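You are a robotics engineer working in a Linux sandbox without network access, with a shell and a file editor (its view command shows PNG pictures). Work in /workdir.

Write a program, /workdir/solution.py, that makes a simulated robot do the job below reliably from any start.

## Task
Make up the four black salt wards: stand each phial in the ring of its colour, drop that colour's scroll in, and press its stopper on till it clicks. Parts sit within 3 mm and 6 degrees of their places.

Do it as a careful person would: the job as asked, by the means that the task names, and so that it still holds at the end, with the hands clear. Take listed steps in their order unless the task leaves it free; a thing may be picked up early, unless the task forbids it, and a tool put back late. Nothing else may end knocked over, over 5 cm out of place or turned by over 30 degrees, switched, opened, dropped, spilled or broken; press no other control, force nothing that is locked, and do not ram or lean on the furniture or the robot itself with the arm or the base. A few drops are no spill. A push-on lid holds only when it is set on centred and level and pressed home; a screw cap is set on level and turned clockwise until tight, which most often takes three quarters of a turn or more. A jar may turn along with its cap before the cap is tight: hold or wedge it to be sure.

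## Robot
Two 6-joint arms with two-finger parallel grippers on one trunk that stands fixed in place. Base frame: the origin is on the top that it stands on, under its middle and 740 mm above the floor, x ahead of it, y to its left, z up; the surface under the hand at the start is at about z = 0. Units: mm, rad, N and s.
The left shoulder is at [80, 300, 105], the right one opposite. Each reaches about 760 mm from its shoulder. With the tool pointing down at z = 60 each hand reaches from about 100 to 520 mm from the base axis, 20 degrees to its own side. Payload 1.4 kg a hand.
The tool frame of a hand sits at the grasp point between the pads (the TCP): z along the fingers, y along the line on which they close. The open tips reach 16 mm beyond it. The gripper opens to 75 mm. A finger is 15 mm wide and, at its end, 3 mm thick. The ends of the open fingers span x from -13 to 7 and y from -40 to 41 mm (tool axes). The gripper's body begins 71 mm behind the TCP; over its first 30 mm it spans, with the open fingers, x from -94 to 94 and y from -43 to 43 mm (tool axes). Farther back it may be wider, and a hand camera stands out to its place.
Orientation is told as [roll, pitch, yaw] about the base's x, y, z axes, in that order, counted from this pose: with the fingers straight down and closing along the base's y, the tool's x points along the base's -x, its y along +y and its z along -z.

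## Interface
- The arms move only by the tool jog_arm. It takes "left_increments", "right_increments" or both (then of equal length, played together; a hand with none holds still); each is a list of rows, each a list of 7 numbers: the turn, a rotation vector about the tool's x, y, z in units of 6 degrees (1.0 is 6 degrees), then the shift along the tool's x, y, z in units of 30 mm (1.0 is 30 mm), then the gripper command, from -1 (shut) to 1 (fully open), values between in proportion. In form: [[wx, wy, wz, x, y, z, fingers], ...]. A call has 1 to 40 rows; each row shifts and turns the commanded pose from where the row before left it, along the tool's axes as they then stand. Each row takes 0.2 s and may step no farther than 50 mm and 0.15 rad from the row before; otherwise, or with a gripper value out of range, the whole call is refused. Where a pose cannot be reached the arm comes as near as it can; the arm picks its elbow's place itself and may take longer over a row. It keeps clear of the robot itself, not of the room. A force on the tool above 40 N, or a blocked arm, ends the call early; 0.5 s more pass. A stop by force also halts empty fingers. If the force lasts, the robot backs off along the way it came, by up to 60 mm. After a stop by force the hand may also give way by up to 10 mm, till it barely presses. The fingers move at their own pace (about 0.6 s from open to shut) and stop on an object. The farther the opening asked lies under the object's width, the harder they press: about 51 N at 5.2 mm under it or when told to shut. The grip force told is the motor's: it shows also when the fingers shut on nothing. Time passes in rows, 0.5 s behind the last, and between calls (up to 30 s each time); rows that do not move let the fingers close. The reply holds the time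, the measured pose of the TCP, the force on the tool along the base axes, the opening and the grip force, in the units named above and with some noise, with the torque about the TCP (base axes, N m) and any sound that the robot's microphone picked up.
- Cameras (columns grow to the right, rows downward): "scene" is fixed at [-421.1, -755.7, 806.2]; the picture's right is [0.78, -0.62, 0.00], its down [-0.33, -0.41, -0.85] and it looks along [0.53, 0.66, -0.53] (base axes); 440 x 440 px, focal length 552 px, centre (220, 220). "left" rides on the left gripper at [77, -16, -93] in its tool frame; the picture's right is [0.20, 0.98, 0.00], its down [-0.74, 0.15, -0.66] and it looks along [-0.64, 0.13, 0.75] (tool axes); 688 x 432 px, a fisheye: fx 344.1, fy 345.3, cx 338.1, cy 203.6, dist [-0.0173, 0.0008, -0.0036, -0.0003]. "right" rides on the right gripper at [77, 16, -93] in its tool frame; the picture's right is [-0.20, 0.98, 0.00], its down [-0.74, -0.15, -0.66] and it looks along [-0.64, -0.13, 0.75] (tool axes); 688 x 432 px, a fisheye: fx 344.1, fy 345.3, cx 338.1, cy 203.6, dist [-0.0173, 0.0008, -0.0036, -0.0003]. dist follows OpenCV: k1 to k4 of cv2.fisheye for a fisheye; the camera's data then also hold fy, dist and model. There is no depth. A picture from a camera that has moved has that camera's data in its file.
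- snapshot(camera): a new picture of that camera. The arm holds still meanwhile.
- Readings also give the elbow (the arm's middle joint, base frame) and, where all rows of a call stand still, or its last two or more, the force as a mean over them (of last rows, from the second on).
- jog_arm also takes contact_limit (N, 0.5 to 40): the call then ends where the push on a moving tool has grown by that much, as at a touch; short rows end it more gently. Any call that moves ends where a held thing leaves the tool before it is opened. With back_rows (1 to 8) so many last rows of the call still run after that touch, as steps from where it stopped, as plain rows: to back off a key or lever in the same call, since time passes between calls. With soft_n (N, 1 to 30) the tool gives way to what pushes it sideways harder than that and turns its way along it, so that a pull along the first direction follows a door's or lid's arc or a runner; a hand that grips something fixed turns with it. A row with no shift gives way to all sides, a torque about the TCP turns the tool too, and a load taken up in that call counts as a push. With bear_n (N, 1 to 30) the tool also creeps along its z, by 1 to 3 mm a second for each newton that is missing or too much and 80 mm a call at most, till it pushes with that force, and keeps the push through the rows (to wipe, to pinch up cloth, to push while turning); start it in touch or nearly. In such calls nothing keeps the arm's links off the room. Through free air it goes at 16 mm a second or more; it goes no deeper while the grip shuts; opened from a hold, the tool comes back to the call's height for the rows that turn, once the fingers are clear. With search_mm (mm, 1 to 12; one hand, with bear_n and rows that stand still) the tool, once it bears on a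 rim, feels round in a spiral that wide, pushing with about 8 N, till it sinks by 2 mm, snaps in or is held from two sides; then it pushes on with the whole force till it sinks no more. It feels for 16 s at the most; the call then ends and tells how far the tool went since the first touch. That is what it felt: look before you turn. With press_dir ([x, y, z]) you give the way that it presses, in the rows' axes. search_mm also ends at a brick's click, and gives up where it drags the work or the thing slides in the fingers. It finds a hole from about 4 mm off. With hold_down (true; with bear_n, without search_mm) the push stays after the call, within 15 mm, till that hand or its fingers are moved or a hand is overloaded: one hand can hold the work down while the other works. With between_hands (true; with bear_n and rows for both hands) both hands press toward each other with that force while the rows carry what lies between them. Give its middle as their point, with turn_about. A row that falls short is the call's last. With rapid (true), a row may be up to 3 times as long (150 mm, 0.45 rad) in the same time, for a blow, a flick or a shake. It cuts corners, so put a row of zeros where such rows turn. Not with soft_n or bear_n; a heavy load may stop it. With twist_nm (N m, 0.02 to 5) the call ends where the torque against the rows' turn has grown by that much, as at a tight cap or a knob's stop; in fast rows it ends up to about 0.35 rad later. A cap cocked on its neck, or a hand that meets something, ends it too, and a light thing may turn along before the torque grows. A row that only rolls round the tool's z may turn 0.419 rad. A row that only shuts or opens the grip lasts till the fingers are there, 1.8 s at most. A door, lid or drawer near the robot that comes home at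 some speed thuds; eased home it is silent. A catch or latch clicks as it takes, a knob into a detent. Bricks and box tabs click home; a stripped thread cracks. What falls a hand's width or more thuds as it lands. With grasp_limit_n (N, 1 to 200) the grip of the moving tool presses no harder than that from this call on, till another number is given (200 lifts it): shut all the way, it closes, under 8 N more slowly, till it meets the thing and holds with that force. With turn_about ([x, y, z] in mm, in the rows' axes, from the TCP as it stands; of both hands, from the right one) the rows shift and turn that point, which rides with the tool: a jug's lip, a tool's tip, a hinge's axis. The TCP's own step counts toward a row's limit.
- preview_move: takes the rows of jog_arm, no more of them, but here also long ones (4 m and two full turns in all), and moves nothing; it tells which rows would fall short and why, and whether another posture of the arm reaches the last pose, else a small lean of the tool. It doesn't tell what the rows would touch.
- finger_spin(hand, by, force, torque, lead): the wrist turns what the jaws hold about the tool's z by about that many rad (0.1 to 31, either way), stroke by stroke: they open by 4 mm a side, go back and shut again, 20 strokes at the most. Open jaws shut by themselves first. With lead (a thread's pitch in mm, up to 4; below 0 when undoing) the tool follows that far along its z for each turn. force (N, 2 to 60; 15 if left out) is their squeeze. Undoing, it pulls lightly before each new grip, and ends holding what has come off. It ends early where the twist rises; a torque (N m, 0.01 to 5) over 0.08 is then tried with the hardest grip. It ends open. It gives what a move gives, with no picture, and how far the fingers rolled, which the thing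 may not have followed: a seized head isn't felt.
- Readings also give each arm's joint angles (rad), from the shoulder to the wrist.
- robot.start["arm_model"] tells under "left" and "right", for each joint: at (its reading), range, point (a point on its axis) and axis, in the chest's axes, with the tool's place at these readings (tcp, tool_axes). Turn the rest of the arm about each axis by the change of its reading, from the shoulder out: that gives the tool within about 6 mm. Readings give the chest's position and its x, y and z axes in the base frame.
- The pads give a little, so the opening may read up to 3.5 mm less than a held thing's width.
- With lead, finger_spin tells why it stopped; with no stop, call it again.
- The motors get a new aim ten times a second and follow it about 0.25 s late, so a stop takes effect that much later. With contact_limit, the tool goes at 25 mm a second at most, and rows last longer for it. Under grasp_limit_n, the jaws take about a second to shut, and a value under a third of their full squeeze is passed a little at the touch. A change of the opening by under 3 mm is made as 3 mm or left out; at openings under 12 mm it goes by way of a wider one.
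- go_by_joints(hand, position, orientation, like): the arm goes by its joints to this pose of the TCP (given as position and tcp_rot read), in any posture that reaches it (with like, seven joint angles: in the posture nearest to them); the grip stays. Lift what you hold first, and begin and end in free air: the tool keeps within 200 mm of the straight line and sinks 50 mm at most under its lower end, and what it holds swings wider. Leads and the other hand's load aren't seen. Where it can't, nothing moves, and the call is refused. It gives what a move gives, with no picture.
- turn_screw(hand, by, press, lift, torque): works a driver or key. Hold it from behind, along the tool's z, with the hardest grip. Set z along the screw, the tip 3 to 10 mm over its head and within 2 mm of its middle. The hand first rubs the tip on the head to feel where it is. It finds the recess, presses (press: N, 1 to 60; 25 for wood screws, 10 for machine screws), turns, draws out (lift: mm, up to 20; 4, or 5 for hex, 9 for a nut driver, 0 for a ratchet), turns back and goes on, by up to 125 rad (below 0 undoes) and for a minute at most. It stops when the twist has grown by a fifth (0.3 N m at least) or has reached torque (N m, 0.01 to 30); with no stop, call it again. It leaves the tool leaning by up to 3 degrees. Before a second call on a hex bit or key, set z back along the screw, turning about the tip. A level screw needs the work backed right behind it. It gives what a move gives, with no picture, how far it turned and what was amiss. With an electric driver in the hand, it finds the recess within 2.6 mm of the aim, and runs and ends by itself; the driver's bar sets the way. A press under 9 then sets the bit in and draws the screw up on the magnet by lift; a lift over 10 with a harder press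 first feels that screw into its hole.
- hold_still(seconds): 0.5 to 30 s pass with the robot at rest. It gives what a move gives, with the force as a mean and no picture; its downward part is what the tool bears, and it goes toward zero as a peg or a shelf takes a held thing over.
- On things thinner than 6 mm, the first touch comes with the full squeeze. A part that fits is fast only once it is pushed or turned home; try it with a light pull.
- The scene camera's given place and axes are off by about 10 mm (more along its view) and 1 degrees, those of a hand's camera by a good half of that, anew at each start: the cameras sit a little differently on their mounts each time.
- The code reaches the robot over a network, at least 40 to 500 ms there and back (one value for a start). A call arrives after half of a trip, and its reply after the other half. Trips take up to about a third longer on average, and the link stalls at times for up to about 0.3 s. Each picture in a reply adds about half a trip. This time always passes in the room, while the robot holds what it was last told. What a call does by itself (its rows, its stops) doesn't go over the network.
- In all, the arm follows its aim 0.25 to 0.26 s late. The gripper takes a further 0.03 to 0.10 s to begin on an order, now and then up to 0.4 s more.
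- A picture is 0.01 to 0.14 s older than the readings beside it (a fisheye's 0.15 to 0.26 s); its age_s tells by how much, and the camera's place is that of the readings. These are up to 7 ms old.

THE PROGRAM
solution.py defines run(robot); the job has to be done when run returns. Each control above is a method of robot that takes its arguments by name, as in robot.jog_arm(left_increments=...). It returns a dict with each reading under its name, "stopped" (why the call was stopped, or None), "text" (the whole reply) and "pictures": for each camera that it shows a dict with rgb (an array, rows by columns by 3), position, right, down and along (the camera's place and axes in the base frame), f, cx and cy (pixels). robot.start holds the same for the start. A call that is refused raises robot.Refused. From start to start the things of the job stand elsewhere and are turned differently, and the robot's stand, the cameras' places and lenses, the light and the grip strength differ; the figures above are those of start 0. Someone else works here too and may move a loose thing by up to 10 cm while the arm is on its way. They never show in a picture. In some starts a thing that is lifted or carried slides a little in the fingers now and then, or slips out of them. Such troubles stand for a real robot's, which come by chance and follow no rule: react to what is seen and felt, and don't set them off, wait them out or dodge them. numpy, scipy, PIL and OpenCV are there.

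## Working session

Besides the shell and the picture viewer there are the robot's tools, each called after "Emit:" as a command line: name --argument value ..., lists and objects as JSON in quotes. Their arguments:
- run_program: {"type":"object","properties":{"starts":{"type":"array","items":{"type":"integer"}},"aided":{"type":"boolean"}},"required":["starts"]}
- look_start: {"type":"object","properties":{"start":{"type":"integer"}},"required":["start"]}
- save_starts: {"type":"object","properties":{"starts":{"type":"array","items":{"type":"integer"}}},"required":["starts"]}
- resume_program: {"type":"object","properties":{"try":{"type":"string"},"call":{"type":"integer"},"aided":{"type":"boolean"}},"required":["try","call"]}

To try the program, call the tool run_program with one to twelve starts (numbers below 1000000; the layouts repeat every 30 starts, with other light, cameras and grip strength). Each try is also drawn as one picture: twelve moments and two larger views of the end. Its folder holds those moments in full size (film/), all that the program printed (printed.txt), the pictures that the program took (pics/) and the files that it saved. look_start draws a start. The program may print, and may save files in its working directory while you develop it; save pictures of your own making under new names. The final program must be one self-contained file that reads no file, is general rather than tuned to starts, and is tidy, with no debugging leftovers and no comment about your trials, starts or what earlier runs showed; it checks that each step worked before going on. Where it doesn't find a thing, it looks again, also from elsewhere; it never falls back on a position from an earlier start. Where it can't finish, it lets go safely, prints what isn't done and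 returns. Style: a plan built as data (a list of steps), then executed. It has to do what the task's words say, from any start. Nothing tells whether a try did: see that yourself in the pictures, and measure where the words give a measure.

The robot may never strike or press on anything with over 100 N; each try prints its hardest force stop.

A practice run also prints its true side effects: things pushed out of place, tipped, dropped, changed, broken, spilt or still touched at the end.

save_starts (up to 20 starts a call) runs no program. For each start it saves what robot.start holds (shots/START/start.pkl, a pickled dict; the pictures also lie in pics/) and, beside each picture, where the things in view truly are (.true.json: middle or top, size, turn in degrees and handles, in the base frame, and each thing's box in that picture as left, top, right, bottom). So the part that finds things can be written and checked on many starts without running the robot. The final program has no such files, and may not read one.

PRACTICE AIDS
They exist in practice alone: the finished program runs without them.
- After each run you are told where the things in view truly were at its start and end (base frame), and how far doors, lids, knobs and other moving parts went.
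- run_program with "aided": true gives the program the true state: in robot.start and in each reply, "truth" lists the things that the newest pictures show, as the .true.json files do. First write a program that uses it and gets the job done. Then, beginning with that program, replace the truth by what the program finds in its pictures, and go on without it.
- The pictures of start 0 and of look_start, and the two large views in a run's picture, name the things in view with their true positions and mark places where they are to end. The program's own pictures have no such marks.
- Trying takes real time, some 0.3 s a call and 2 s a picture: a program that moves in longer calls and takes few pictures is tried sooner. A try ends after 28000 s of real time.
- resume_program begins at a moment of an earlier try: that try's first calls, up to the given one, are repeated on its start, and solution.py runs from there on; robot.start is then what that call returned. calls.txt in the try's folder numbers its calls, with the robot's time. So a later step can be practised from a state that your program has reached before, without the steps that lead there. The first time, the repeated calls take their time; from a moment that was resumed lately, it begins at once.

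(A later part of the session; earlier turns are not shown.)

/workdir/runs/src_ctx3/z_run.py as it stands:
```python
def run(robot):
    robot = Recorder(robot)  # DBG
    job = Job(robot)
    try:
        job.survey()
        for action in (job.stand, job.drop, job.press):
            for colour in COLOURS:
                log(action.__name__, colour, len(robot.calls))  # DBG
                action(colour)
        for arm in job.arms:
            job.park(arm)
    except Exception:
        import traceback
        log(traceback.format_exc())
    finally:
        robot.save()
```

```bash
cd /workdir; cat src/j_plan.py src/z_run.py
```

```text
# ---------------------------------------------------------------- choosing grasps and ways

@dataclass
class Grip:
    """How a kind of part is held: where along its axis, how far along the fingers, how hard, and from how far."""
    height: float
    depth: float
    force: float
    rise: float


GRIPS = {"phial": Grip(25, 7, 30, 50), "scroll": Grip(14, 7, 12, 35), "stopper": Grip(0.5, 10, 200, 35)}
LEANS, HEADINGS = np.arange(-180, 180, 5) * DEG, np.arange(0, 360, 12) * DEG
DETOURS = [(25, 0), (60, 0), (100, 0), (25, 40), (60, 50), (100, 70), (70, 120), (130, 130), (0, 80)]
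HOP_COST = 5.0


def diameter(kind):
    return 2 * max(radius for radius, _ in BODIES[kind])


def open_width(kind):
    return diameter(kind) + 18


def backed(poses, by):
    return poses @ frame(position=-by * UP)


def grasp_poses(thing, axes):
    """Tool poses with these axes that hold the thing, with the fingertips off its floor."""
    grip = GRIPS[thing.kind]
    poses = frame(axes, thing.centre + grip.height * thing.axis - grip.depth * axes[..., 2])
    tips = np.array(list(itertools.product(FINGER_OUTLINE[1:3, 0], np.array([-0.5, 0.5]) * open_width(thing.kind), [16])))
    poses[..., 2, 3] += np.maximum(thing.floor + 2.5 - apply(poses, tips)[..., 2].min(-1), 0)
    return poses


def holding_poses(load, target, axes):
    """Tool poses, as near to these axes as may be, that bring the load to the target."""
    axes = align(axes @ load.axis, target.axis) @ axes
    return frame(axes, target.centre - axes @ load.centre)


@dataclass
class Hop:
    """One pick and place: the arm, its grasp, where the part is to go and whether that is its goal."""
    arm: Arm
    thing: Thing
    grasp: np.ndarray
    target: Thing
    final: bool
    cost: float


class Planner:
    def __init__(self, world):
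        self.world = world
        self.tried = []

    def clearances(self, arm, q, width, ignored=(), load=None, alone=False):
        """For each row of joint angles, the least room round the arm; the fingertips may come nearer to floors."""
        world = self.world
        middles, radii = arm_balls(arm, q, width, load)
        floors = np.min([middles[..., 2], *(box.distance(middles) for box in world.boxes.values())], 0)
        room = [np.where(radii < 4, 4 * floors - 3 * radii, floors)]
        room += [Rod.round(thing).distance(middles) for thing in world.things.values()
                 if thing.kind != "ring" and thing.key not in ignored]
        room += [world.leaflet.distance(middles) + 3] if world.leaflet else []
        room += [world.left_limit - middles[..., 1] + 15, TRUNK.distance(middles)]
        upper_arm = np.linalg.norm(middles[:, :, None] - middles[:, None, radii == LINK][:, :, :4], axis=-1).min(-1) - 40
        pedestal = Rod(arm.chain.base + 55 * UP, UP, 66, 130).distance(middles)
        room += [np.where(radii == LINK, np.inf, np.minimum(upper_arm, pedestal))]
        if not alone:
            other = world.arms[1 - world.arms.index(arm)]
            centres, sizes = arm_balls(other, other.q[None], other.width)
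            bulk = cKDTree(np.vstack([centres[0, sizes > 15], other.tool[None, :3, 3]]))
            room += [bulk.query(middles, distance_upper_bound=150)[0] - 60]
        return (np.min(room, 0) - radii).min(-1)

    def rate(self, arm, poses, thing):
        """The cost of taking or leaving the thing with each of these tool poses; infinite where that won't do.

        A pose like one that has been tried in vain costs more.
        """
        rise, flat = GRIPS[thing.kind].rise, poses.reshape(-1, 4, 4)
        costs = np.full(len(flat), np.inf)
        ignored = [key for key, other in self.world.things.items() if other.colour == thing.colour
                   and (key == thing.key or np.linalg.norm((other.centre - thing.centre)[:2]) < 10)]
        rows = np.flatnonzero((flat[:, 2, 2] < -0.15) & (abs(flat[:, 2, 1]) < 0.4))
        q = np.array([arm.joints_for(p) for p in (flat[rows], backed(flat[rows], rise), shifted(flat[rows], 0.8 * rise * UP))])
        slack = arm.chain.slack(q).min(0)
        rows, q, slack = rows[slack > 3 * DEG], q[:, slack > 3 * DEG], slack[slack > 3 * DEG]
        if len(rows):
            room = np.min([self.clearances(arm, part, open_width(thing.kind), ignored, alone=True) for part in q[:2]], 0)
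            lean = np.arctan2(-flat[rows, 2, 0], -flat[rows, 2, 2])
            cost = ((lean - 20 * DEG) / (18 * DEG)) ** 2 + (np.maximum(14 - room, 0) / 6) ** 2
            cost += (np.maximum(12 * DEG - slack, 0) / (7 * DEG)) ** 2 + (flat[rows, 2, 1] / 0.2) ** 2
            cost += (((q[0] - arm.ready)[:, 4:] / [50 * DEG, 110 * DEG]) ** 2).sum(1)
            for pose in (pose for hand, key, pose in self.tried if (hand, key) == (arm, thing.key)):
                cost += 2.5 * np.exp(-(((flat[rows] - pose) / [0.5, 0.5, 0.5, 30]) ** 2).sum((1, 2)))
            costs[rows] = np.where(room > 0, cost, np.inf)
        return costs.reshape(poses.shape[:-2])

    def station(self, thing):
        """For each arm and lean to the thing's axis, the cost of its best grasp; also those grasps."""
        poses = grasp_poses(thing, attitude(HEADINGS[None], LEANS[:, None], thing.axis))
        costs = np.array([self.rate(arm, poses, thing) for arm in self.world.arms])
        return costs.min(2), poses[np.arange(len(LEANS)), costs.argmin(2)]

    def free_spots(self, thing, count):
        """Well spread, roomy places between the boards' middles, or on a board, to set a part down."""
        world = self.world
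        ys = [box.pose[1, 3] for box in world.boxes.values()]
        spots = np.array(list(itertools.product(np.arange(200, 480, 15.0), np.arange(min(ys) - 60, max(ys) - 60, 15.0), [0])))
        room = [np.linalg.norm((spots - other.centre)[:, :2], axis=1) - 15 for other in world.things.values() if other.key != thing.key]
        room += [1.5 * abs(box.footprint(spots)) if name == "stopper board" else box.footprint(spots) for name, box in world.boxes.items()]
        room = np.min(room + ([world.leaflet.distance(spots) - 40] if world.leaflet else []), 0)
        chosen = []
        while len(chosen) < count and room.max() > 28:
            chosen.append(spots[room.argmax()])
            room[np.linalg.norm(spots - chosen[-1], axis=1) < 90] = 0
        return [spot + world.floor_at(spot) * UP for spot in chosen]

    def first_hop(self, thing, goal):
        """The first of the hops that bring a part to its goal most easily, by way of free spots if need be."""
        departure, grasps = self.station(thing)
        onward = [(self.station(goal)[0], goal, None)]
        if (departure + onward[0][0]).min() > HOP_COST + 1:
            axes = [UP] if thing.axis[2] > 0.3 else [UP, *bearing(np.arange(0, 360, 60) * DEG)]
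            axes += [-UP] if thing.axis[2] < -0.3 else []
            stops = [Thing.resting(*thing.key, spot, spot[2], axis) for spot in self.free_spots(thing, 5) for axis in axes]
            stations = [self.station(stop) for stop in stops]
            tips = range(-3, 4) if thing.kind == "stopper" else [0]
            for _ in range(3):
                best = np.min([costs for costs, *_ in onward], 0)
                onward = onward[:1] + [(np.roll(costs, tip, 1) + 0.15 * tip ** 2 + (costs + best).min() + HOP_COST, stop, np.roll(poses, tip, 1))
                                       for stop, (costs, poses) in zip(stops, stations) for tip in tips]
        totals = departure + np.array([costs for costs, *_ in onward])
        choice, hand, lean = np.unravel_index(totals.argmin(), totals.shape)
        _, target, poses = onward[choice]
        grasp = grasps[hand, lean]
        if choice:
            target = Thing.resting(*thing.key, target.centre, target.floor, poses[hand, lean, :3, :3] @ grasp[:3, :3].T @ thing.axis)
        log("   hop", thing, HANDS[hand], "lean", round(LEANS[lean] / DEG), "cost", totals.min().round(1), "direct", (departure + onward[0][0]).min().round(1), "to", target.state.round(1))  # DBG
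        return Hop(self.world.arms[hand], thing, grasp, target, choice == 0, totals.min())

    def placings(self, arm, target):
        """The cost of the best tool pose that brings the arm's load to the target, and that pose."""
        pose = holding_poses(arm.load, target, arm.tool[:3, :3])
        axes = turn(np.arange(0, 360, 6)[:, None] * DEG * target.axis) @ pose[:3, :3]
        poses = frame(axes, target.centre - axes @ arm.load.centre)
        costs = self.rate(arm, poses, target)
        return costs.min(), poses[costs.argmin()]

    def placing(self, arm, target):
        cost, pose = self.placings(arm, target)
        if not np.isfinite(cost):
            raise Setback(f"there is no room to put the {target}")
        self.tried.append((arm, target.key, pose))
        return pose

    def refuge(self, arm):
        """The easiest way to leave the arm's load on a free spot."""
        axes = [UP, *bearing(np.arange(0, 360, 45) * DEG)]
        for gap in (0, 12, 35):
            stops = [Thing.resting(*arm.load.key, spot, spot[2] + gap, axis)
                     for spot in self.free_spots(arm.load, 8) for axis in axes]
            costs = [self.placings(arm, stop)[0] + 30 * (not stop.upright) for stop in stops]
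            if np.isfinite(costs).any():
                return stops[np.argmin(costs)]
        raise Setback(f"there is no room to set the {arm.load} down")

    def roomy(self, arm, pose, room=15):
        """Whether the arm reaches this pose with room to spare, once the other arm is out of the way."""
        q = arm.joints_for(pose[None])
        return arm.chain.slack(q)[0] > 3 * DEG and self.clearances(arm, q, arm.opening, load=arm.load, alone=True)[0] > room

    def vantages(self, place):
        """Arms and tool poses from which a camera has a good view of a place, the handiest first."""
        found = []
        for arm, spin in itertools.product(self.world.arms, (0, 45, -45)):
            heading, radius = arm.chain.azimuth(place) + spin * DEG, np.linalg.norm((place - arm.chain.base)[:2])
            for back, height, lean in ((50, 150, 10), (90, 170, 15), (70, 220, 15), (150, 200, 25), (220, 240, 25)):
                pose = frame(attitude(heading, lean * DEG), place * [1, 1, 0] - back * bearing(heading) + (height + arm.overhang) * UP)
                if self.roomy(arm, pose):
                    found.append((np.linalg.norm((pose - arm.tool)[:3, 3]) + radius + back + abs(spin), arm, pose))
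                    break
        return [(arm, pose) for _, arm, pose in sorted(found, key=lambda vantage: vantage[0])]

    def route(self, arm, goal):
        """Rows of joint angles that lead to the goal with the most room, by way of raised poses."""
        def detours(q):
            pose = arm.chain.forward(q)[0]
            inward = -bearing(arm.chain.azimuth(pose[:3, 3]))
            vias = arm.chain.inverse(np.array([shifted(pose, up * UP + pull * inward) for up, pull in DETOURS]))
            return [q, *vias[arm.chain.slack(vias) > 2 * DEG]]

        width = max(arm.width, arm.opening)
        ends = np.array([arm.q, goal])
        room_at_ends = self.clearances(arm, ends, width, load=arm.load)
        wanted, allowances = min(22, *np.maximum(room_at_ends, 0) + 6), np.array([max(12, 6 - room_at_ends[0]), 12])
        options = [np.array([arm.q, first, second, goal]) for first in detours(arm.q) for second in detours(goal)]
        options.sort(key=lambda corners: np.linalg.norm(np.diff(arm.chain.forward(corners)[0][:, :3, 3], axis=0), axis=1).sum())
        best = -np.inf, None
        for corners in options:
            path = arm.joint_line(corners)
            fine = np.vstack([path, (path[1:] + path[:-1]) / 2])
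            gaps = np.linalg.norm(arm.chain.forward(fine)[0][:, None, :3, 3] - arm.chain.forward(ends)[0][:, :3, 3], axis=2)
            room = (self.clearances(arm, fine, width, load=arm.load) + (allowances * np.exp(-gaps / 25)).max(1)).min()
            if arm.load and arm.load.kind == "phial":
                room = min(room, 25 + (20 - np.arccos(arm.true_tool(path, 0)[:, 2, :3] @ arm.load.axis).max() / DEG))
            best = max(best, (room, path), key=lambda option: option[0])
            if room > wanted:
                break
        log("   route room", round(best[0], 1), "rows", len(best[1]))  # DBG
        if best[0] < 2:
            raise Setback(f"the {arm.hand} arm finds no free way")
        return best[1]
# ---------------------------------------------------------------- the plan

@dataclass(frozen=True)
class Step:
    action: str
    kind: str
    colour: str


PLAN = [Step(action, kind, colour) for action, kind in (("stand", "phial"), ("drop", "scroll"), ("press", "stopper"))
        for colour in COLOURS]
ROUNDS, ATTEMPTS = 3, 4


def attempt(robot, task, *arguments):
    """Run a task; returns the trouble that stopped it, if any."""
    try:
        task(*arguments)
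    except (Setback, robot.Refused) as trouble:
        print(f"setback: {trouble}")
        log("  SETBACK", trouble)  # DBG
        return trouble
    return None


def due(job, step):
    """Whether the step is the next one for its ward."""
    return step is next((other for other in PLAN if other.colour == step.colour and not job.done(other)), None)


def persist(robot, job, step):
    """Try a step until it is done; after every second setback, set the part down and check the holder."""
    for number in range(1, ATTEMPTS + 1):
        log(step.action, step.colour, len(robot.calls))  # DBG
        trouble = attempt(robot, job.carry_out, step)
        if trouble:
            attempt(robot, job.recover)
        if trouble and number % 2 == 0:
            attempt(robot, job.let_go)
            attempt(robot, job.inspect)
        if isinstance(trouble, Lost) or not due(job, step):
            break


def run(robot):
    robot = Recorder(robot)  # DBG
    try: main(robot)  # DBG
    except Exception: import traceback; log(traceback.format_exc()); print(traceback.format_exc())  # DBG
    finally: robot.save()  # DBG
def main(robot):  # DBG
    job = Job(robot)
    attempt(robot, job.survey)
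    for _ in range(ROUNDS):
        for step in PLAN:
            if due(job, step):
                persist(robot, job, step)
        attempt(robot, job.let_go)
        attempt(robot, job.inspect)
        if all(job.done(step) for step in PLAN):
            break
    for poses, arm in itertools.product((PARKED, RESTING), job.arms):
        attempt(robot, job.park, arm, poses)
    for step in PLAN:
        if not job.done(step):
            print(f"not done: {step.action} the {step.colour} {step.kind}")
    log("LEFT", [(step.kind, step.colour) for step in PLAN if not job.done(step)])  # DBG
```

```bash
cd /workdir; cat src/k_job.py
```

```text
# ---------------------------------------------------------------- the job

# Tool poses round each arm's waist: azimuth, radius, height, lean and spin.
SURVEY = {
    "right": [(0, 320, 160, 10, 0), (-35, 320, 160, 10, 0), (-65, 170, 150, 0, -10), (-25, 150, 150, 0, 0),
              (15, 150, 150, 0, 0), (50, 150, 150, 0, 10), (75, 170, 150, 0, -45), (55, 320, 160, 10, 0),
              (25, 330, 160, 10, 40), (25, 340, 130, 0, -20), (-5, 340, 160, 10, 0), (0, 300, 170, 30, 0),
              (-30, 220, 170, 10, 0)],
    "left": [(0, 338, 170, 12, 0), (-5, 300, 170, 10, 35), (-8, 200, 160, 0, 45), (-15, 190, 160, 0, -10),
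             (-50, 190, 160, 0, 0), (-70, 190, 160, 0, 40), (-55, 300, 170, 10, 0), (-30, 320, 170, 10, -40),
             (-25, 300, 180, 30, 0), (-10, 260, 170, 10, 40)],
}
PARKED = {"left": (0, 150, 230, 25, 0), "right": (-45, 150, 230, 25, 0)}
RESTING = {"left": (-40, 150, 240, 20, 0), "right": (40, 150, 240, 20, 0)}
ASIDE = [(0, 0), (0, 0), (1.2, 0), (-1.2, 0), (0, 1), (0, -1), (2.4, 0), (-2.4, 0)]
PRESSES = (10, 18, 25, 31, 37)


class Job:
    def __init__(self, robot):
        self.arms = [Arm(robot, hand) for hand in HANDS]
        self.world = World(self.arms)
        self.planner = Planner(self.world)
        self.clicked = set()

    # Moving and looking

    def park(self, arm, poses=PARKED):
        q = arm.polar(*poses[arm.hand])
        if abs(arm.q - q).max() > 5 * DEG:
            arm.follow(self.planner.route(arm, q))

    def travel(self, arm, pose):
        self.park(self.arms[1 - self.arms.index(arm)])
        arm.slack = np.zeros(6)
        arm.follow(self.planner.route(arm, arm.joints_for(pose[None])[0]))

    def look(self, arm, strict=False):
        """Take a picture and take in what it shows."""
        view = arm.snapshot()
        if arm.load:
            load = view.find_load()
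            if strict and not load:
                raise Setback(f"the {arm.load} does not show in the hand")
            arm.load = view.load = load or arm.load
        self.world.observe(view)
        arm.slack = view.slack
        return view

    def survey(self):
        for arm in reversed(self.arms):
            views = []
            with contextlib.suppress(Setback):
                for pose in SURVEY[arm.hand]:
                    arm.follow(arm.joint_line([arm.q, arm.polar(*pose)]))
                    views.append(arm.snapshot())
                arm.follow(arm.joint_line([arm.q, arm.polar(*PARKED[arm.hand])]))
            arm.find_fingers(views or [arm.snapshot()])
            log("fingers", (arm.mount - arm.told_mount)[:3, 3].round(1))  # DBG
            self.world.views += views
        self.world.take_stock()

    def tour(self, place):
        """Yield pictures of a place from several sides, then of the whole table."""
        stops = [] if place is None else self.planner.vantages(place)[:4]
        stops += [(arm, shifted(arm.true_tool(arm.polar(*pose), 0), arm.overhang * UP))
                  for arm in reversed(self.arms) for pose in SURVEY[arm.hand]]
        for arm, pose in stops:
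            if self.planner.roomy(arm, pose):
                self.travel(arm, pose)
                yield self.look(arm)

    def locate(self, kind, colour):
        """A part's pose; if that isn't known, the part is looked for."""
        world, key, views = self.world, (kind, colour), []
        for view in () if key in world.things else self.tour(world.last_seen.get(key)):
            views.append(view)
            log("  locate", key, world.last_seen.get(key))  # DBG
            world.search(views[-6:], world.loose(colour), 0.5 if len(views) > 2 else 0.7)
            home = world.home(*key)
            if home and key not in world.things and world.votes(home, views) > 1:
                world.things[key] = home
            if key in world.things:
                break
        if key not in world.things:
            # It may have been taken for another part of its colour.
            for other in world.loose(colour):
                world.forget(other)
            world.search(views, world.loose(colour), 0.45)
        if key not in world.things:
            raise Lost(f"the {colour} {kind} is nowhere to be seen")
        return world.things[key]

    def locate_holder(self):
        """Find the holder anew by its rings, and with it all that stands in it."""
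        world, riders, views = self.world, self.world.riders, []
        log("  locate holder")  # DBG
        for view in self.tour(np.mean([thing.centre for thing in riders], 0) if riders else None):
            views.append(view)
            world.boxes.pop("holder", None)
            for thing in riders:
                world.forget(thing.key)
            world.search(views[-6:], {("ring", colour) for colour in COLOURS}, 0.55)
            world.carry_along(riders)
            if world.fit_holder(views[-6:]):
                return
        raise Lost("the holder is nowhere to be seen")

    def inspect(self):
        """Look at the holder from several sides; find it anew if it has moved, and forget what has left it."""
        world, views = self.world, []
        if "holder" in world.boxes:
            views = list(itertools.islice(self.tour(world.boxes["holder"].pose[:3, 3]), 3))
        if len([view for view in world.views_of(world.riders) if view in views]) < 2:
            self.locate_holder()
            views = world.views[-2:]
        for thing in world.riders:
            if thing.kind != "ring" and world.votes(thing, views) < 0:
                log("  inspect forgets", thing)  # DBG
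                world.forget(thing.key)

    # Handling a part

    def goal(self, kind, colour):
        """Where a part is to be let go."""
        if self.world.home(kind, colour) is None:
            raise Setback(f"the {colour} {FITS[kind].taker} has left its place")
        taker = self.world.things[FITS[kind].taker, colour]
        mouth = taker.centre + taker.axis * BODIES[taker.kind][-1][1]
        return Thing(kind, colour, mouth + UP * (rest_height(kind, UP) - FITS[kind].entry))

    def pick(self, hop):
        arm, grip, world, key = hop.arm, GRIPS[hop.thing.kind], self.world, hop.thing.key
        self.planner.tried.append((arm, key, hop.grasp))
        arm.opening = open_width(hop.thing.kind)
        self.travel(arm, backed(hop.grasp, grip.rise))
        self.look(arm)
        world.reconsider(world.things[key])
        if key not in world.things:
            raise Setback(f"the {hop.thing} is not where it was")
        thing = world.things[key]
        if thing.kind == "scroll":
            thing = Thing(*key, thing.centre, thing.axis * np.sign(thing.axis @ hop.thing.axis))
        grasp = grasp_poses(thing, align(hop.thing.axis, thing.axis) @ hop.grasp[:3, :3])
        log("   grasp shift", (grasp - hop.grasp)[:3, 3].round(1), "at", grasp[:3, 3].round(1), thing.state.round(2))  # DBG
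        if np.linalg.norm(thing.centre - hop.thing.centre) > 8 or thing.axis @ hop.thing.axis < np.cos(12 * DEG):
            raise Setback(f"the {thing} has shifted")
        for share in (0.6, 0.3, 0.12):
            arm.move(backed(grasp, share * grip.rise))
        arm.move(grasp, touching=True)
        log("   at grasp", (arm.miss(grasp) @ grasp[:3, :3]).round(1))  # DBG
        world.forget(key)
        arm.grip(0, grip.force)
        log("   gripped", arm.width, arm.reply[f"{arm.hand}_grip_force"], (arm.miss(grasp) @ grasp[:3, :3]).round(1))  # DBG
        if not -5 < arm.width - diameter(thing.kind) < 2:
            raise Setback(f"the fingers missed the {thing}")
        load = thing.carried(np.linalg.inv(arm.tool))
        arm.load = Thing(*key, load.centre * [1, 0, 1], unit(load.axis * [1, 0, 1]))
        while (rest := thing.centre[2] + 0.8 * grip.rise - arm.load.carried(arm.tool).centre[2]) > 10:
            arm.move(shifted(arm.tool, rest * UP))
            self.look(arm, strict=True)

    def release(self, arm):
        """Let the load go and back away from it."""
        left, arm.load = arm.load.carried(arm.tool), None
        self.world.last_seen[left.key] = left.centre
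        arm.grip(open_width(left.kind))
        arm.move(backed(arm.tool, GRIPS[left.kind].rise))

    def set_down(self, arm, target):
        """Leave the load on a free spot."""
        pose = self.planner.placing(arm, target)
        self.travel(arm, shifted(pose, 0.8 * GRIPS[target.kind].rise * UP))
        self.look(arm)
        pose = holding_poses(arm.load, target, pose[:3, :3])
        for gap in (14, 6):
            arm.move(shifted(pose, gap * UP))
        arm.move(shifted(pose, -UP), 3, touching=True)
        log("   set down", arm.miss(pose).round(1), arm.force)  # DBG
        self.release(arm)
        self.world.search([self.look(arm)], self.world.loose(target.colour), 0.7)

    def fetch(self, kind, colour):
        """Take a part in a hand that can bring it to its goal."""
        for _ in range(5):
            target = self.goal(kind, colour)
            arm = next((arm for arm in self.arms if arm.load), None)
            if arm is None:
                thing = self.locate(kind, colour)
                ends = (1, -1) if kind == "scroll" and not thing.upright else (1,)
                hop = min((self.planner.first_hop(Thing(kind, colour, thing.centre, end * thing.axis), target)
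                           for end in ends), key=lambda hop: hop.cost)
                if not np.isfinite(hop.cost):
                    self.world.forget(thing.key)
                    raise Setback(f"no grasp brings the {thing} to its place")
                self.pick(hop)
                if hop.final:
                    return hop.arm
                self.set_down(hop.arm, hop.target)
            elif np.isfinite(self.planner.placings(arm, target)[0]):
                return arm
            else:
                self.set_down(arm, self.planner.refuge(arm))
        raise Setback(f"the {colour} {kind} won't come to lie well")

    def aim(self, arm, pose, aside=(0, 0)):
        """The tool pose like this one that brings the load to its goal, moved outward and sideways by so much."""
        pose = holding_poses(arm.load, self.goal(*arm.load.key), pose[:3, :3])
        log("   aim", arm.miss(pose).round(1), "lean", round(np.arccos(-pose[2, 2]) / DEG), self.goal(*arm.load.key).centre.round(1))  # DBG
        return shifted(pose, turn(arm.chain.azimuth(pose[:3, 3]) * UP) @ [*aside, 0])

    def trust(self, arm, taker):
        """Take a picture; above zero if it speaks for this part of the holder being where it was."""
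        world, view = self.world, self.look(arm, strict=True)
        return world.votes(world.things[taker], [view]) + 0.5 * (view in world.views_of(world.riders))

    def approach(self, arm):
        """Bring the load over its opening, making sure that this is still there; returns the tool's pose for its goal."""
        (kind, colour), fit = arm.load.key, FITS[arm.load.kind]
        for inspected in (False, True):
            pose = self.planner.placing(arm, self.goal(kind, colour))
            hover = shifted(pose, (fit.entry + 16) * UP)
            afar = backed(hover, 50)
            self.travel(arm, afar if self.planner.roomy(arm, afar, 5) else hover)
            trust = self.trust(arm, (fit.taker, colour))
            if trust >= 0 or inspected:
                arm.move(shifted(self.aim(arm, pose), (fit.entry + 12) * UP))
                trust += 2 * self.trust(arm, (fit.taker, colour))
            log("   trust", trust)  # DBG
            if trust > 0 or inspected:
                return pose
            self.inspect()

    def insert(self, arm):
        """Lower the load into its opening, aiming a little aside if it catches; returns the tool's pose for its goal."""
        pose, fit, arm.sounds = self.approach(arm), FITS[arm.load.kind], ""
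        for aside in ASIDE:
            pose = self.aim(arm, pose, aside)
            arm.settle(shifted(pose, (fit.entry + 4) * UP), fit.tolerance)
            arm.move(shifted(arm.tool, -(arm.miss(pose)[2] - fit.entry + 8) * UP), 4, touching=True)
            log("   entering", aside, (arm.miss(pose) @ turn(arm.chain.azimuth(pose[:3, 3]) * UP) - fit.entry * UP).round(1), round(arm.force, 1))  # DBG
            if arm.miss(pose)[2] < fit.entry - 4.3:
                return pose
            arm.move(shifted(pose, (fit.entry + 16) * UP))
            self.look(arm, strict=True)
        raise Setback(f"the {arm.load} won't go into the {fit.taker}")

    def confirm(self, arm, kind, colour):
        """Make sure that a picture, from here or from farther back, shows the part in its place."""
        world = self.world
        home = world.things[kind, colour] = world.home(kind, colour)
        farther = itertools.islice(self.tour(home.centre), 3)
        if not any(world.votes(home, [view]) > 0 for view in itertools.chain([self.look(arm)], farther)):
            world.forget(home.key)
            raise Setback(f"the {home} is not in its place")
        log("   in place", (home.state - home.expected).round(2))  # DBG

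    # The steps

    def stand(self, arm, pose):
        arm.move(shifted(arm.tool, -(arm.miss(pose)[2] - 0.5) * UP), 5, touching=True)
        log("   down", arm.miss(pose).round(1), round(arm.force, 1))  # DBG
        if arm.miss(pose)[2] > 8:
            raise Setback(f"the {arm.load} jams in its ring")
        self.release(arm)

    def drop(self, arm, pose):
        arm.move(shifted(arm.tool, -arm.miss(pose)[2] * UP), 5, touching=True)
        log("   down", arm.miss(pose).round(1), round(arm.force, 1))  # DBG
        self.release(arm)

    def press(self, arm, pose):
        q = arm.line(arm.tool, shifted(arm.tool, -arm.miss(pose)[2] * UP))[-1]
        with contextlib.suppress(Setback):
            for force in itertools.takewhile(lambda _: "snap" not in arm.sounds, PRESSES):
                arm.bear(q, force)
                log("   bear", force, arm.miss(pose).round(1), arm.reply[f"{arm.hand}_contact_force"], arm.width, arm.sounds)  # DBG
                if arm.miss(pose)[2] > 2:
                    break
        with contextlib.suppress(Setback):
            arm.bear(q, 0)
        log("   eased", arm.miss(pose).round(1), round(arm.force, 1))  # DBG
        if "snap" not in arm.sounds:
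            raise Setback(f"the {arm.load} did not click")
        self.clicked.add(arm.load.colour)
        self.release(arm)

    def done(self, step):
        return self.world.at_home(step.kind, step.colour) and (step.action != "press" or step.colour in self.clicked)

    def carry_out(self, step):
        key = step.kind, step.colour
        self.let_go(keep=key)
        if self.world.home(*key) is None or "holder" not in self.world.boxes:
            self.locate_holder()
        if not any(arm.load for arm in self.arms):
            self.locate(*key)
        if not self.done(step):
            arm = self.fetch(*key)
            getattr(self, step.action)(arm, self.insert(arm))
            self.confirm(arm, *key)

    def recover(self):
        """After a setback: give up a part that is no longer held, and get the hands into free air."""
        for arm in self.arms:
            if arm.load and not arm.width > diameter(arm.load.kind) - 5:
                self.world.last_seen[arm.load.key], arm.load = arm.tool[:3, 3], None
            if arm.load is None and arm.opening == 0:
                arm.grip(open_width("stopper"))
            raised = shifted(arm.tool, 35 * UP)
            for pose in () if arm.tool[2, 3] > 140 else [raised] if arm.load else [backed(arm.tool, 40), raised]:
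                with contextlib.suppress(Setback):
                    arm.move(pose, touching=True)
                    break

    def let_go(self, keep=None):
        """Set down whatever else is in a hand."""
        for arm in self.arms:
            if arm.load and arm.load.key != keep:
                self.set_down(arm, self.planner.refuge(arm))
```

```bash
cd /workdir; cat src/g_world.py src/d_things.py
```

```text
# ---------------------------------------------------------------- what lies on the table

def postures(kind, tilt):
    """The axes of a part that lies with this tilt."""
    turns = np.arange(0, np.pi if kind == "scroll" else 2 * np.pi, 20 * DEG)
    return np.cos(tilt * DEG) * UP + np.sin(tilt * DEG) * bearing(turns if tilt < 180 else turns[:1])


def on_ray(view, pixel, kind, colour, floor, axis=UP):
    """A part resting on this floor whose colour shows at this pixel; None if that is off the table."""
    ray, patch = view.rays(pixel), PATCHES[kind][0].height * axis
    reach = (floor + rest_height(kind, axis) + patch[2] - view.eye[2]) / min(ray[2], -1e-3)
    return Thing.resting(kind, colour, view.eye + reach * ray - patch, floor, axis) if 0 < reach < 520 else None


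def likeness(verdicts):
    """The mean match of some pictures, each counting as much as it has in view."""
    return sum(match * share for match, share, _ in verdicts) / (sum(share for _, share, _ in verdicts) + 0.1)


def support(thing, witnesses):
    """How well a thing's colour matches some pictures, and the thing moved to where they show it."""
    for _ in range(3):
        verdicts = [view.overlap(thing, clear) for view, clear in witnesses]
        shifts = [shift for match, share, shift in verdicts if share > 0.5 and match > 0.05]
        shift = np.median(shifts, 0) if shifts else np.zeros(3)
        if np.linalg.norm(shift) < 0.7:
            break
        thing = thing.carried(frame(position=shift))
    return likeness(verdicts), thing


def polish(match, thing, witnesses):
    """Shift and turn a thing in small steps as long as its match grows."""
    steps = [(2, 0, 0), (0, 2, 0), (-2, 0, 0), (0, -2, 0)] + [(0, 0, 10), (0, 0, -10)] * int(abs(thing.axis[2]) < 0.9)
    for _ in range(8):
        trials = [Thing(*thing.key, thing.centre + [x, y, 0], turn(yaw * DEG * UP) @ thing.axis) for x, y, yaw in steps]
        matches = [likeness([view.overlap(trial, clear) for view, clear in witnesses]) for trial in trials]
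        if max(matches) < match + 0.003:
            break
        match, thing = max(matches), trials[np.argmax(matches)]
    return match, thing, witnesses


def sharpness(thing, witnesses):
    """How much of a thing's outline these pictures show as edges."""
    shares = np.array([view.overlap(thing, clear)[1] for view, clear in witnesses])
    sightings = [view.measure(thing, clear, (4, 2.5, 2), (2, 2, 2, 0.08, 0.08)) for view, clear in witnesses]
    return shares @ [sighting.quality if sighting else 0 for sighting in sightings] / (shares.sum() + 0.1)


def distinct(guesses, count):
    """The best guesses, each (score, thing, ...), that differ in their place or their axis."""
    kept = []
    for guess in sorted(guesses, key=lambda guess: -guess[0]):
        if all(np.linalg.norm((guess[1].state - other[1].state) / [8, 8, 8, 1, 1, 1]) > 1 for other in kept):
            kept.append(guess)
    return kept[:count]


class World:
    """The parts' poses, kept up to date from every picture."""

    def __init__(self, arms):
        self.arms = arms
        self.things, self.boxes, self.leaflet = {}, {}, None
        self.views, self.sightings, self.last_seen = [], [], {}

    @property
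    def left_limit(self):
        """How far to the left the room is known to be free."""
        board = self.boxes.get("phial board")
        return max(self.arms[0].chain.base[1] + 110, board.pose[1, 3] + board.size[1] / 2 + 100 if board else 0)

    @property
    def riders(self):
        """The rings, and the parts that stand in the holder."""
        return [thing for thing in self.things.values() if thing.kind == "ring" or self.floor_at(thing.centre) == HOLDER[2]]

    def home(self, kind, colour):
        """A part as it sits in its place; None as long as what takes it is not in its own."""
        taker = self.things.get((FITS[kind].taker, colour))
        if taker is None or not (taker.kind == "ring" or self.at_home(*taker.key)):
            return None
        centre = taker.centre + taker.axis * (FITS[kind].height - taker.centre[2])
        return Thing(kind, colour, centre, taker.axis, [0.8, 0.8, 0.8, 0.015, 0.015, 0.01])

    def at_home(self, kind, colour):
        home, thing = self.home(kind, colour), self.things.get((kind, colour))
        return bool(home and thing and np.linalg.norm(home.centre - thing.centre) < 5)

    def loose(self, colour):
        """The keys of a colour's parts that are neither in their places nor in a hand."""
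        held = {arm.load.key for arm in self.arms if arm.load}
        return {(kind, colour) for kind in FITS if not self.at_home(kind, colour)} - held

    def views_of(self, things):
        """The pictures that confirm any of these things."""
        return [sighting.view for sighting in self.sightings if sighting.thing in things]

    def others(self, thing):
        return [other for other in self.things.values() if other.key != thing.key] + list(self.boxes.values())

    def forget(self, key):
        if key in self.things:
            self.last_seen[key] = self.things.pop(key).centre

    def floor_at(self, place, margin=0):
        """The height of what lies under a place, with the boxes grown by the margin."""
        return max([0] + [box.size[2] for box in self.boxes.values() if box.footprint(place) < margin])

    def floor_for(self, kind, place, margin=0):
        """The height at which a part stands there; phials stand in sockets."""
        floor = self.floor_at(place, margin)
        if kind == "phial" and floor == HOLDER[2]:
            return HOLDER_SEAT
        return BOARD_SEAT if kind == "phial" and floor == BOARD_TOP else floor

    def fit_holder(self, views):
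        """Enter the holder, from the rings on its top; tells whether they are all known.

        A single ring that is missing is taken to be on that free place in the row which looks most like it.
        """
        rings = np.array([thing.centre for thing in self.things.values() if thing.kind == "ring"])
        if len(rings) < len(COLOURS) - 1:
            return False
        row = np.linalg.svd(rings - rings.mean(0))[2][0]
        for colour in (colour for colour in COLOURS if ("ring", colour) not in self.things):
            places = [ring + side * RING_PITCH * row for ring in rings for side in (1, -1)]
            gaps = np.linalg.norm(np.array(places)[:, None] - rings, axis=2) / RING_PITCH
            guesses = [Thing("ring", colour, place) for place, gap in zip(places, gaps) if 0.5 < gap.min() and gap.max() < 3.5]
            matches = [support(guess, self.witnesses(guess, views))[0] for guess in guesses]
            if max(matches, default=0) < 0.15:
                return False
            self.things["ring", colour] = guesses[np.argmax(matches)]
            rings = np.vstack([rings, self.things["ring", colour].centre])
        self.boxes["holder"] = Box(frame(turn(np.arctan2(row[1], row[0]) * UP), rings.mean(0) * [1, 1, 0.5]), HOLDER)
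        return True

    def carry_along(self, riders):
        """Enter parts that have moved as one body, once two of them have been found again."""
        pairs = [(old.centre, self.things[old.key].centre) for old in riders if old.key in self.things]
        if len(pairs) > 1:
            (first, first_now), (last, last_now) = pairs[0], pairs[-1]
            if abs(np.linalg.norm(last - first) - np.linalg.norm(last_now - first_now)) < 4:
                rotation = turn(angle_about(UP, last - first, last_now - first_now) * UP)
                motion = frame(rotation, (first_now - rotation @ first) * [1, 1, 0])
                for old in riders:
                    self.things.setdefault(old.key, Thing(*old.key, apply(motion, old.centre)))

    def rough_sightings(self, view):
        """Upright parts that one picture shows by their shape alone, before the arms are calibrated."""
        clear = view.open
        for colour in COLOURS:
            for pixel, area in view.blobs(colour):
                guesses = []
                for kind in BODIES:
                    floor = np.mean(FLOORS[kind])
                    thing = on_ray(view, pixel, kind, colour, floor)
                    if thing is None or view.overlap(thing, clear)[1] < 0.9 or (kind != "ring" and view.on_paper(pixel, area)):
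                        continue
                    scale = np.sqrt(view.render(thing, PATCHES[kind][0])[1].sum() / area)
                    if 0.85 < scale < 1.25:
                        thing.state = np.r_[view.eye + (thing.centre - view.eye) * scale, UP]
                        thing.state[:3] += view.overlap(thing, clear)[2]
                        guesses.append((view.overlap(thing, clear)[0], thing))
                score, thing = max(guesses, key=lambda guess: guess[0], default=(0, None))
                sighting = view.measure(thing, clear, (4, 3, 2), (8, 8, 8, 0.06, 0.06)) if score > 0.7 else None
                if sighting:
                    yield sighting

    def calibrate(self):
        """A first fit of the arms' errors, from parts that several pictures agree on."""
        for view in self.views:
            view.place()
        rough, agreed = [s for view in self.views for s in self.rough_sightings(view)], []
        for kind, colour in itertools.product(BODIES, COLOURS):
            same = [s for s in rough if (s.thing.kind, s.thing.colour) == (kind, colour)]
            groups = [[t for t in same if np.linalg.norm(t.thing.centre - s.thing.centre) < 45] for s in same]
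            group = max(groups, key=len, default=[])
            if len(group) > 1:
                thing = Thing.resting(kind, colour, np.median([s.thing.centre for s in group], 0), np.mean(FLOORS[kind]))
                thing.spread[2] += np.ptp(FLOORS[kind])
                agreed += [replace(s, thing=thing) for s in group]
        for tolerance in (60, 20, 8, 4):
            adjust(self.arms, agreed, 2, tolerance)
        for view in self.views:
            view.place()

    def take_stock(self):
        """Find everything in the pictures so far; a first pass over the upright parts serves to calibrate the arms."""
        self.calibrate()
        for least, tilted in ((0.55, False), (0.45, True)):
            self.things, self.sightings = {}, []
            self.boxes = find_boards(self.views)
            self.leaflet = find_leaflet(self.views, self.boxes.values())
            self.search(self.views, set(itertools.product(BODIES, COLOURS)), least, tilted)
            for _ in range(2):
                self.fit_holder(self.views)
                self.refit()
        self.fit_holder(self.views)

    def seeds(self, kind, colour, views):
        """Each patch of the part's colour that nothing else accounts for: an upright guess, the view and the pixel."""
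        known = [thing for thing in self.things.values() if thing.colour == colour]
        floors = {*FLOORS[kind], *(self.floor_for(kind, box.pose[:3, 3]) for box in self.boxes.values() if kind != "ring")}
        for view in views:
            taken = [np.float32(view.pixels(thing.silhouette(view.eye))) for thing in known]
            for (pixel, area), floor in itertools.product(view.blobs(shade(kind, colour)), floors):
                thing = on_ray(view, pixel, kind, colour, floor)
                if thing is None or any(cv2.pointPolygonTest(shape, pixel, False) > 0 for shape in taken):
                    continue
                if kind != "ring" and all(floor != self.floor_for(kind, thing.centre, margin) for margin in (-20, 20)):
                    continue
                printed = self.leaflet and self.leaflet.distance(np.linspace(view.eye, thing.centre, 40)).min() < -12
                if not printed and 0.1 < area / max(view.render(thing, PATCHES[kind][0])[1].sum(), 1) < 1.7:
                    yield thing, view, pixel

    def witnesses(self, thing, views):
        """The nearest pictures of a thing's place, each with the pixels that count for it."""
        facing = [view for view in views if sample(view.open, view.pixels(thing.centre))]
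        facing.sort(key=lambda view: np.linalg.norm(view.eye - thing.centre))
        return [(view, view.clear(thing, self.others(thing))) for view in facing[:6]]

    def find(self, kind, colour, views, tilted):
        """The pose of a part that fits these pictures best, and how well it fits."""
        guesses, tried = [], []
        for seed, origin, pixel in self.seeds(kind, colour, views):
            if all(np.linalg.norm(seed.centre - place) > 6 for place in tried):
                tried.append(seed.centre)
                witnesses = self.witnesses(seed, views)
                guesses.append((*support(seed, witnesses), witnesses, origin, pixel))
        upright = distinct(guesses, 4)
        finalists = [polish(*guess[:3]) for guess in upright]
        for tilt in TILTS[kind] if tilted else ():
            guesses = []
            for (_, seed, witnesses, origin, pixel), axis in itertools.product(upright, postures(kind, tilt)):
                thing = Thing.resting(kind, colour, seed.centre, seed.floor, axis)
                if kind == "phial":
                    thing = on_ray(origin, pixel, kind, colour, self.floor_at(seed.centre), axis) or thing
                guesses.append((*support(thing, witnesses), witnesses))
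            finalists += [polish(*guess) for guess in distinct(guesses, 3)]
        verdicts = [((match + sharpness(thing, witnesses)) / 2 - 0.04 * (not thing.upright), thing)
                    for match, thing, witnesses in finalists if match > 0.25]
        return max(verdicts, key=lambda verdict: verdict[0], default=(0, None))

    def search(self, views, wanted, least, any_pose=True):
        """Enter those of the wanted parts that these pictures show, the plainest first."""
        for tilted, enough in ((False, 0.78), (any_pose, least)):
            for colour in COLOURS:
                while missing := [kind for kind in BODIES if (kind, colour) in wanted - self.things.keys()]:
                    guesses = [self.find(kind, colour, views, tilted) for kind in missing]
                    score, thing = max(guesses, key=lambda guess: guess[0])
                    if score < enough:
                        break
                    self.things[thing.key] = thing
                    self.sightings += filter(None, (self.sight(view, thing) for view in views if self.sightings))
                    thing.score = score  # DBG
                    log("   found", thing, round(score, 2), thing.state.round(2))  # DBG
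        adjust(self.arms, self.sightings)

    def reconsider(self, thing):
        """Find a part anew if the latest picture leaves any doubt about it, with earlier ones if it hasn't moved."""
        view, views = self.views[-1], self.views_of([thing])
        if view not in views:
            views = [view]
        elif thing.upright and view.overlap(thing, view.clear(thing, self.others(thing)))[0] > 0.65:
            return
        else:
            self.sightings = [sighting for sighting in self.sightings if sighting.thing is not thing]
        self.forget(thing.key)
        self.search(views, self.loose(thing.colour), 0.55)

    def sight(self, view, thing):
        """The thing as this picture shows it, if it is about where it should be."""
        if np.linalg.norm(thing.centre - view.eye) > 450 or unit(thing.centre - view.eye) @ view.pose[:3, 2] < 0.5:
            return None
        clear = view.clear(thing, self.others(thing))
        if view.overlap(thing, clear)[1] < 0.15:
            mouth_near = thing.kind == "phial" and np.linalg.norm(thing.centre + 50 * thing.axis - view.eye) < 220
            for any_edge in (False, True) if mouth_near else ():
                sighting = view.measure(thing, clear, (4, 2, 2), (2, 2, 0.3, 0.01, 0.01), any_edge)
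                if sighting and sighting.quality > 0.5:
                    return sighting
            return None
        match, moved = support(thing, [(view, clear)])
        for guess in (thing, moved) if match > 0.2 else ():
            sighting = view.measure(guess, clear, (4, 2.5, 2))
            if sighting:
                return replace(sighting, thing=thing)
        return None

    def refit(self):
        """Measure every part anew in every picture so far."""
        sightings = [self.sight(view, thing) for view in self.views for thing in self.things.values()]
        self.sightings = [sighting for sighting in sightings if sighting]
        adjust(self.arms, self.sightings, 3)
        for view in self.views:
            view.place()

    def observe(self, view):
        """Take in a new picture."""
        self.views.append(view)
        self.sightings += filter(None, (self.sight(view, thing) for thing in self.things.values()))
        adjust(self.arms, self.sightings)
        log("   view", len(self.views) - 1, " ".join(f"{s.thing.colour[0]}{s.thing.kind[:2]}:{s.misfit:.0f}" for s in self.sightings if s.view is view), (view.slack / DEG).round(2))  # DBG
        self.sightings = [sighting for sighting in self.sightings if sighting.view is not view or sighting.misfit < 8]

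    def votes(self, thing, views):
        """How many more of these pictures show the thing where it should be than show that place without it."""
        total = 0
        for view in views:
            clear = view.clear(thing, self.others(thing))
            match, share, _ = view.overlap(thing, clear)
            if view in self.views_of([thing]):
                total += 1
            elif share > 0.25:
                tint = view.tint(thing, clear) if thing.kind == "scroll" and thing.floor > HOLDER[2] else 0
                total += 1 if match > 0.3 or tint > 0.11 else -int(tint < 0.04)
                log("   votes", thing, round(match, 2), round(share, 2), round(tint, 2))  # DBG
        return total
# ---------------------------------------------------------------- the parts

@dataclass
class Patch:
    """A coloured convex piece of a round part, as (radius, height) pairs; its core hides some of it."""
    profile: list
    core: list = None
    white: bool = False

    @property
    def height(self):
        return np.mean([height for _, height in self.profile])


@dataclass
class Fit:
    """How a kind of part is put in: into what, how deep, how exactly, and at what height its centre ends."""
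    taker: str
    entry: float
    tolerance: float
    height: float


BODIES = {
    "ring": [(21.8, 0)],
    "phial": [(12.6, -50), (12.6, 50)],
    "scroll": [(6.75, -18.05), (7.7, -17.1), (7.7, 17.1), (6.75, 18.05)],
    "stopper": [(8.5, -14), (13.2, -6), (13.2, 6), (9, 8.2), (4, 9)],
}
PATCHES = {
    "ring": [Patch([(21.8, 0)], [(14.4, 0.01)])],
    "phial": [Patch([(12.54, -16.4), (12.54, 4)], [(12.54, 4.01)]),
              Patch([(12.72, 46), (12.72, 50)], [(10.3, 50.01)], white=True)],
    "scroll": [Patch(BODIES["scroll"])],
    "stopper": [Patch(BODIES["stopper"][1:], [(9.7, -6.01), (8.5, -14)])],
}
FITS = {"phial": Fit("ring", 22, 0.6, 60), "scroll": Fit("phial", 14, 1.1, 80), "stopper": Fit("phial", 8, 0.8, 115.6)}
HOLDER, RING_PITCH = np.array([224.0, 68, 32]), 54.0
BOARDS = {"phial board": np.array([290.0, 240, 18]), "stopper board": np.array([290.0, 150, 18])}
LEAFLET, LEAFLET_LEAN = np.array([40.0, 430, 282]), 20 * DEG
BOARD_TOP, BOARD_SEAT, HOLDER_SEAT = 18.0, 4.0, 10.0
FLOORS = {"ring": [HOLDER[2]], "phial": [BOARD_SEAT, HOLDER_SEAT, 0], "scroll": [0, BOARD_TOP], "stopper": [0, BOARD_TOP]}
TILTS = {"ring": [], "phial": [90], "scroll": [90], "stopper": [63, 90, 131, 180]}
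CIRCLE = bearing(np.arange(40) * 2 * np.pi / 40)[:, :2]

# One finger in the tool frame, y counted from its pad: the edges that the hand camera sees, and its bulk.
FINGER_OUTLINE = np.array([[-32.8, 1, -15], [-5.4, 0, 15.6], [6.3, 0.1, 16], [6.3, 2.8, 16], [6.3, 7.6, -11.3],
                           [6.3, 17.5, -35]])
FINGER_BULK = np.vstack([FINGER_OUTLINE[1:4], [[7, 29, -60], [7, 0, -60], [-72, 0, -60], [-72, 20, -60]]])
PAD = np.array([0, 0, 7.0])


def rest_height(kind, axis):
    """How far a part's centre lies above its lowest point."""
    return max(radius * max(1 - axis[2] ** 2, 0) ** 0.5 - height * axis[2] for radius, height in BODIES[kind])


def outline(eye, centre, axis, profile):
    """The corners of a round convex body's outline as seen from the eye."""
    circle = CIRCLE @ across(axis)
    points = np.concatenate([centre + height * axis + radius * circle for radius, height in profile])
    look, rays = unit(centre - eye), points - eye
    flat = rays @ across(look).T / (rays @ look)[:, None]
    return points[cv2.convexHull(np.float32(flat * 1000), returnPoints=False)[:, 0]]


def subdivide(line, counts):
    """Evenly spread points on each piece of a polyline, each with a second point just behind it."""
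    counts = np.maximum(np.asarray(counts, int), 1)
    piece = np.repeat(np.arange(len(counts)), counts)
    share = (np.arange(len(piece)) - (np.cumsum(counts) - counts)[piece] + 0.5) / counts[piece]
    return line[piece, None] + (share[:, None] + [0, 0.01])[..., None] * (line[piece + 1] - line[piece])[:, None]


class Thing:
    """A part in one resting place: its centre and axis, and what was assumed about them beforehand."""

    def __init__(self, kind, colour, centre, axis=UP, spread=None):
        self.kind, self.colour = kind, colour
        self.state = self.expected = np.r_[centre, axis]
        level = [0.4, 0.01, 0.01, 0.01] if abs(axis[2]) > 0.99 else [0.5, 0.15, 0.15, 0.04 if kind == "stopper" else 0.01]
        self.spread = np.array([20, 20, *level] if spread is None else spread, float)

    @classmethod
    def resting(cls, kind, colour, place, floor, axis=UP):
        return cls(kind, colour, [place[0], place[1], floor + rest_height(kind, axis)], axis)

    def __str__(self):
        return f"{self.colour} {self.kind}"

    @property
    def key(self):
        return self.kind, self.colour

    @property
    def centre(self):
        return self.state[:3]

    @property
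    def axis(self):
        return unit(self.state[3:])

    @property
    def upright(self):
        return self.axis[2] > np.cos(12 * DEG)

    def carried(self, motion):
        return Thing(self.kind, self.colour, apply(motion, self.centre), motion[:3, :3] @ self.axis, self.spread)

    @property
    def floor(self):
        return self.centre[2] - rest_height(self.kind, self.axis)

    def in_line(self, thing, eye):
        return unit(self.centre - eye) @ unit(thing.centre - eye) > 0.75

    def hides(self, thing, eye):
        nearer = np.linalg.norm(self.centre - eye) < np.linalg.norm(thing.centre - eye)
        return self.kind != "ring" and nearer and self.in_line(thing, eye)

    def silhouette(self, eye):
        return outline(eye, self.centre, self.axis, BODIES[self.kind])

    def shapes(self, eye, patch):
        """The outline of a patch and, if it lies in front, that of its core."""
        shapes = [outline(eye, self.centre, self.axis, patch.profile)]
        if patch.core:
            height = patch.core[0][1]
            if ((eye - self.centre) @ self.axis - height) * (height - patch.height) > 0:
                shapes.append(outline(eye, self.centre, self.axis, patch.core))
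        return shapes
```

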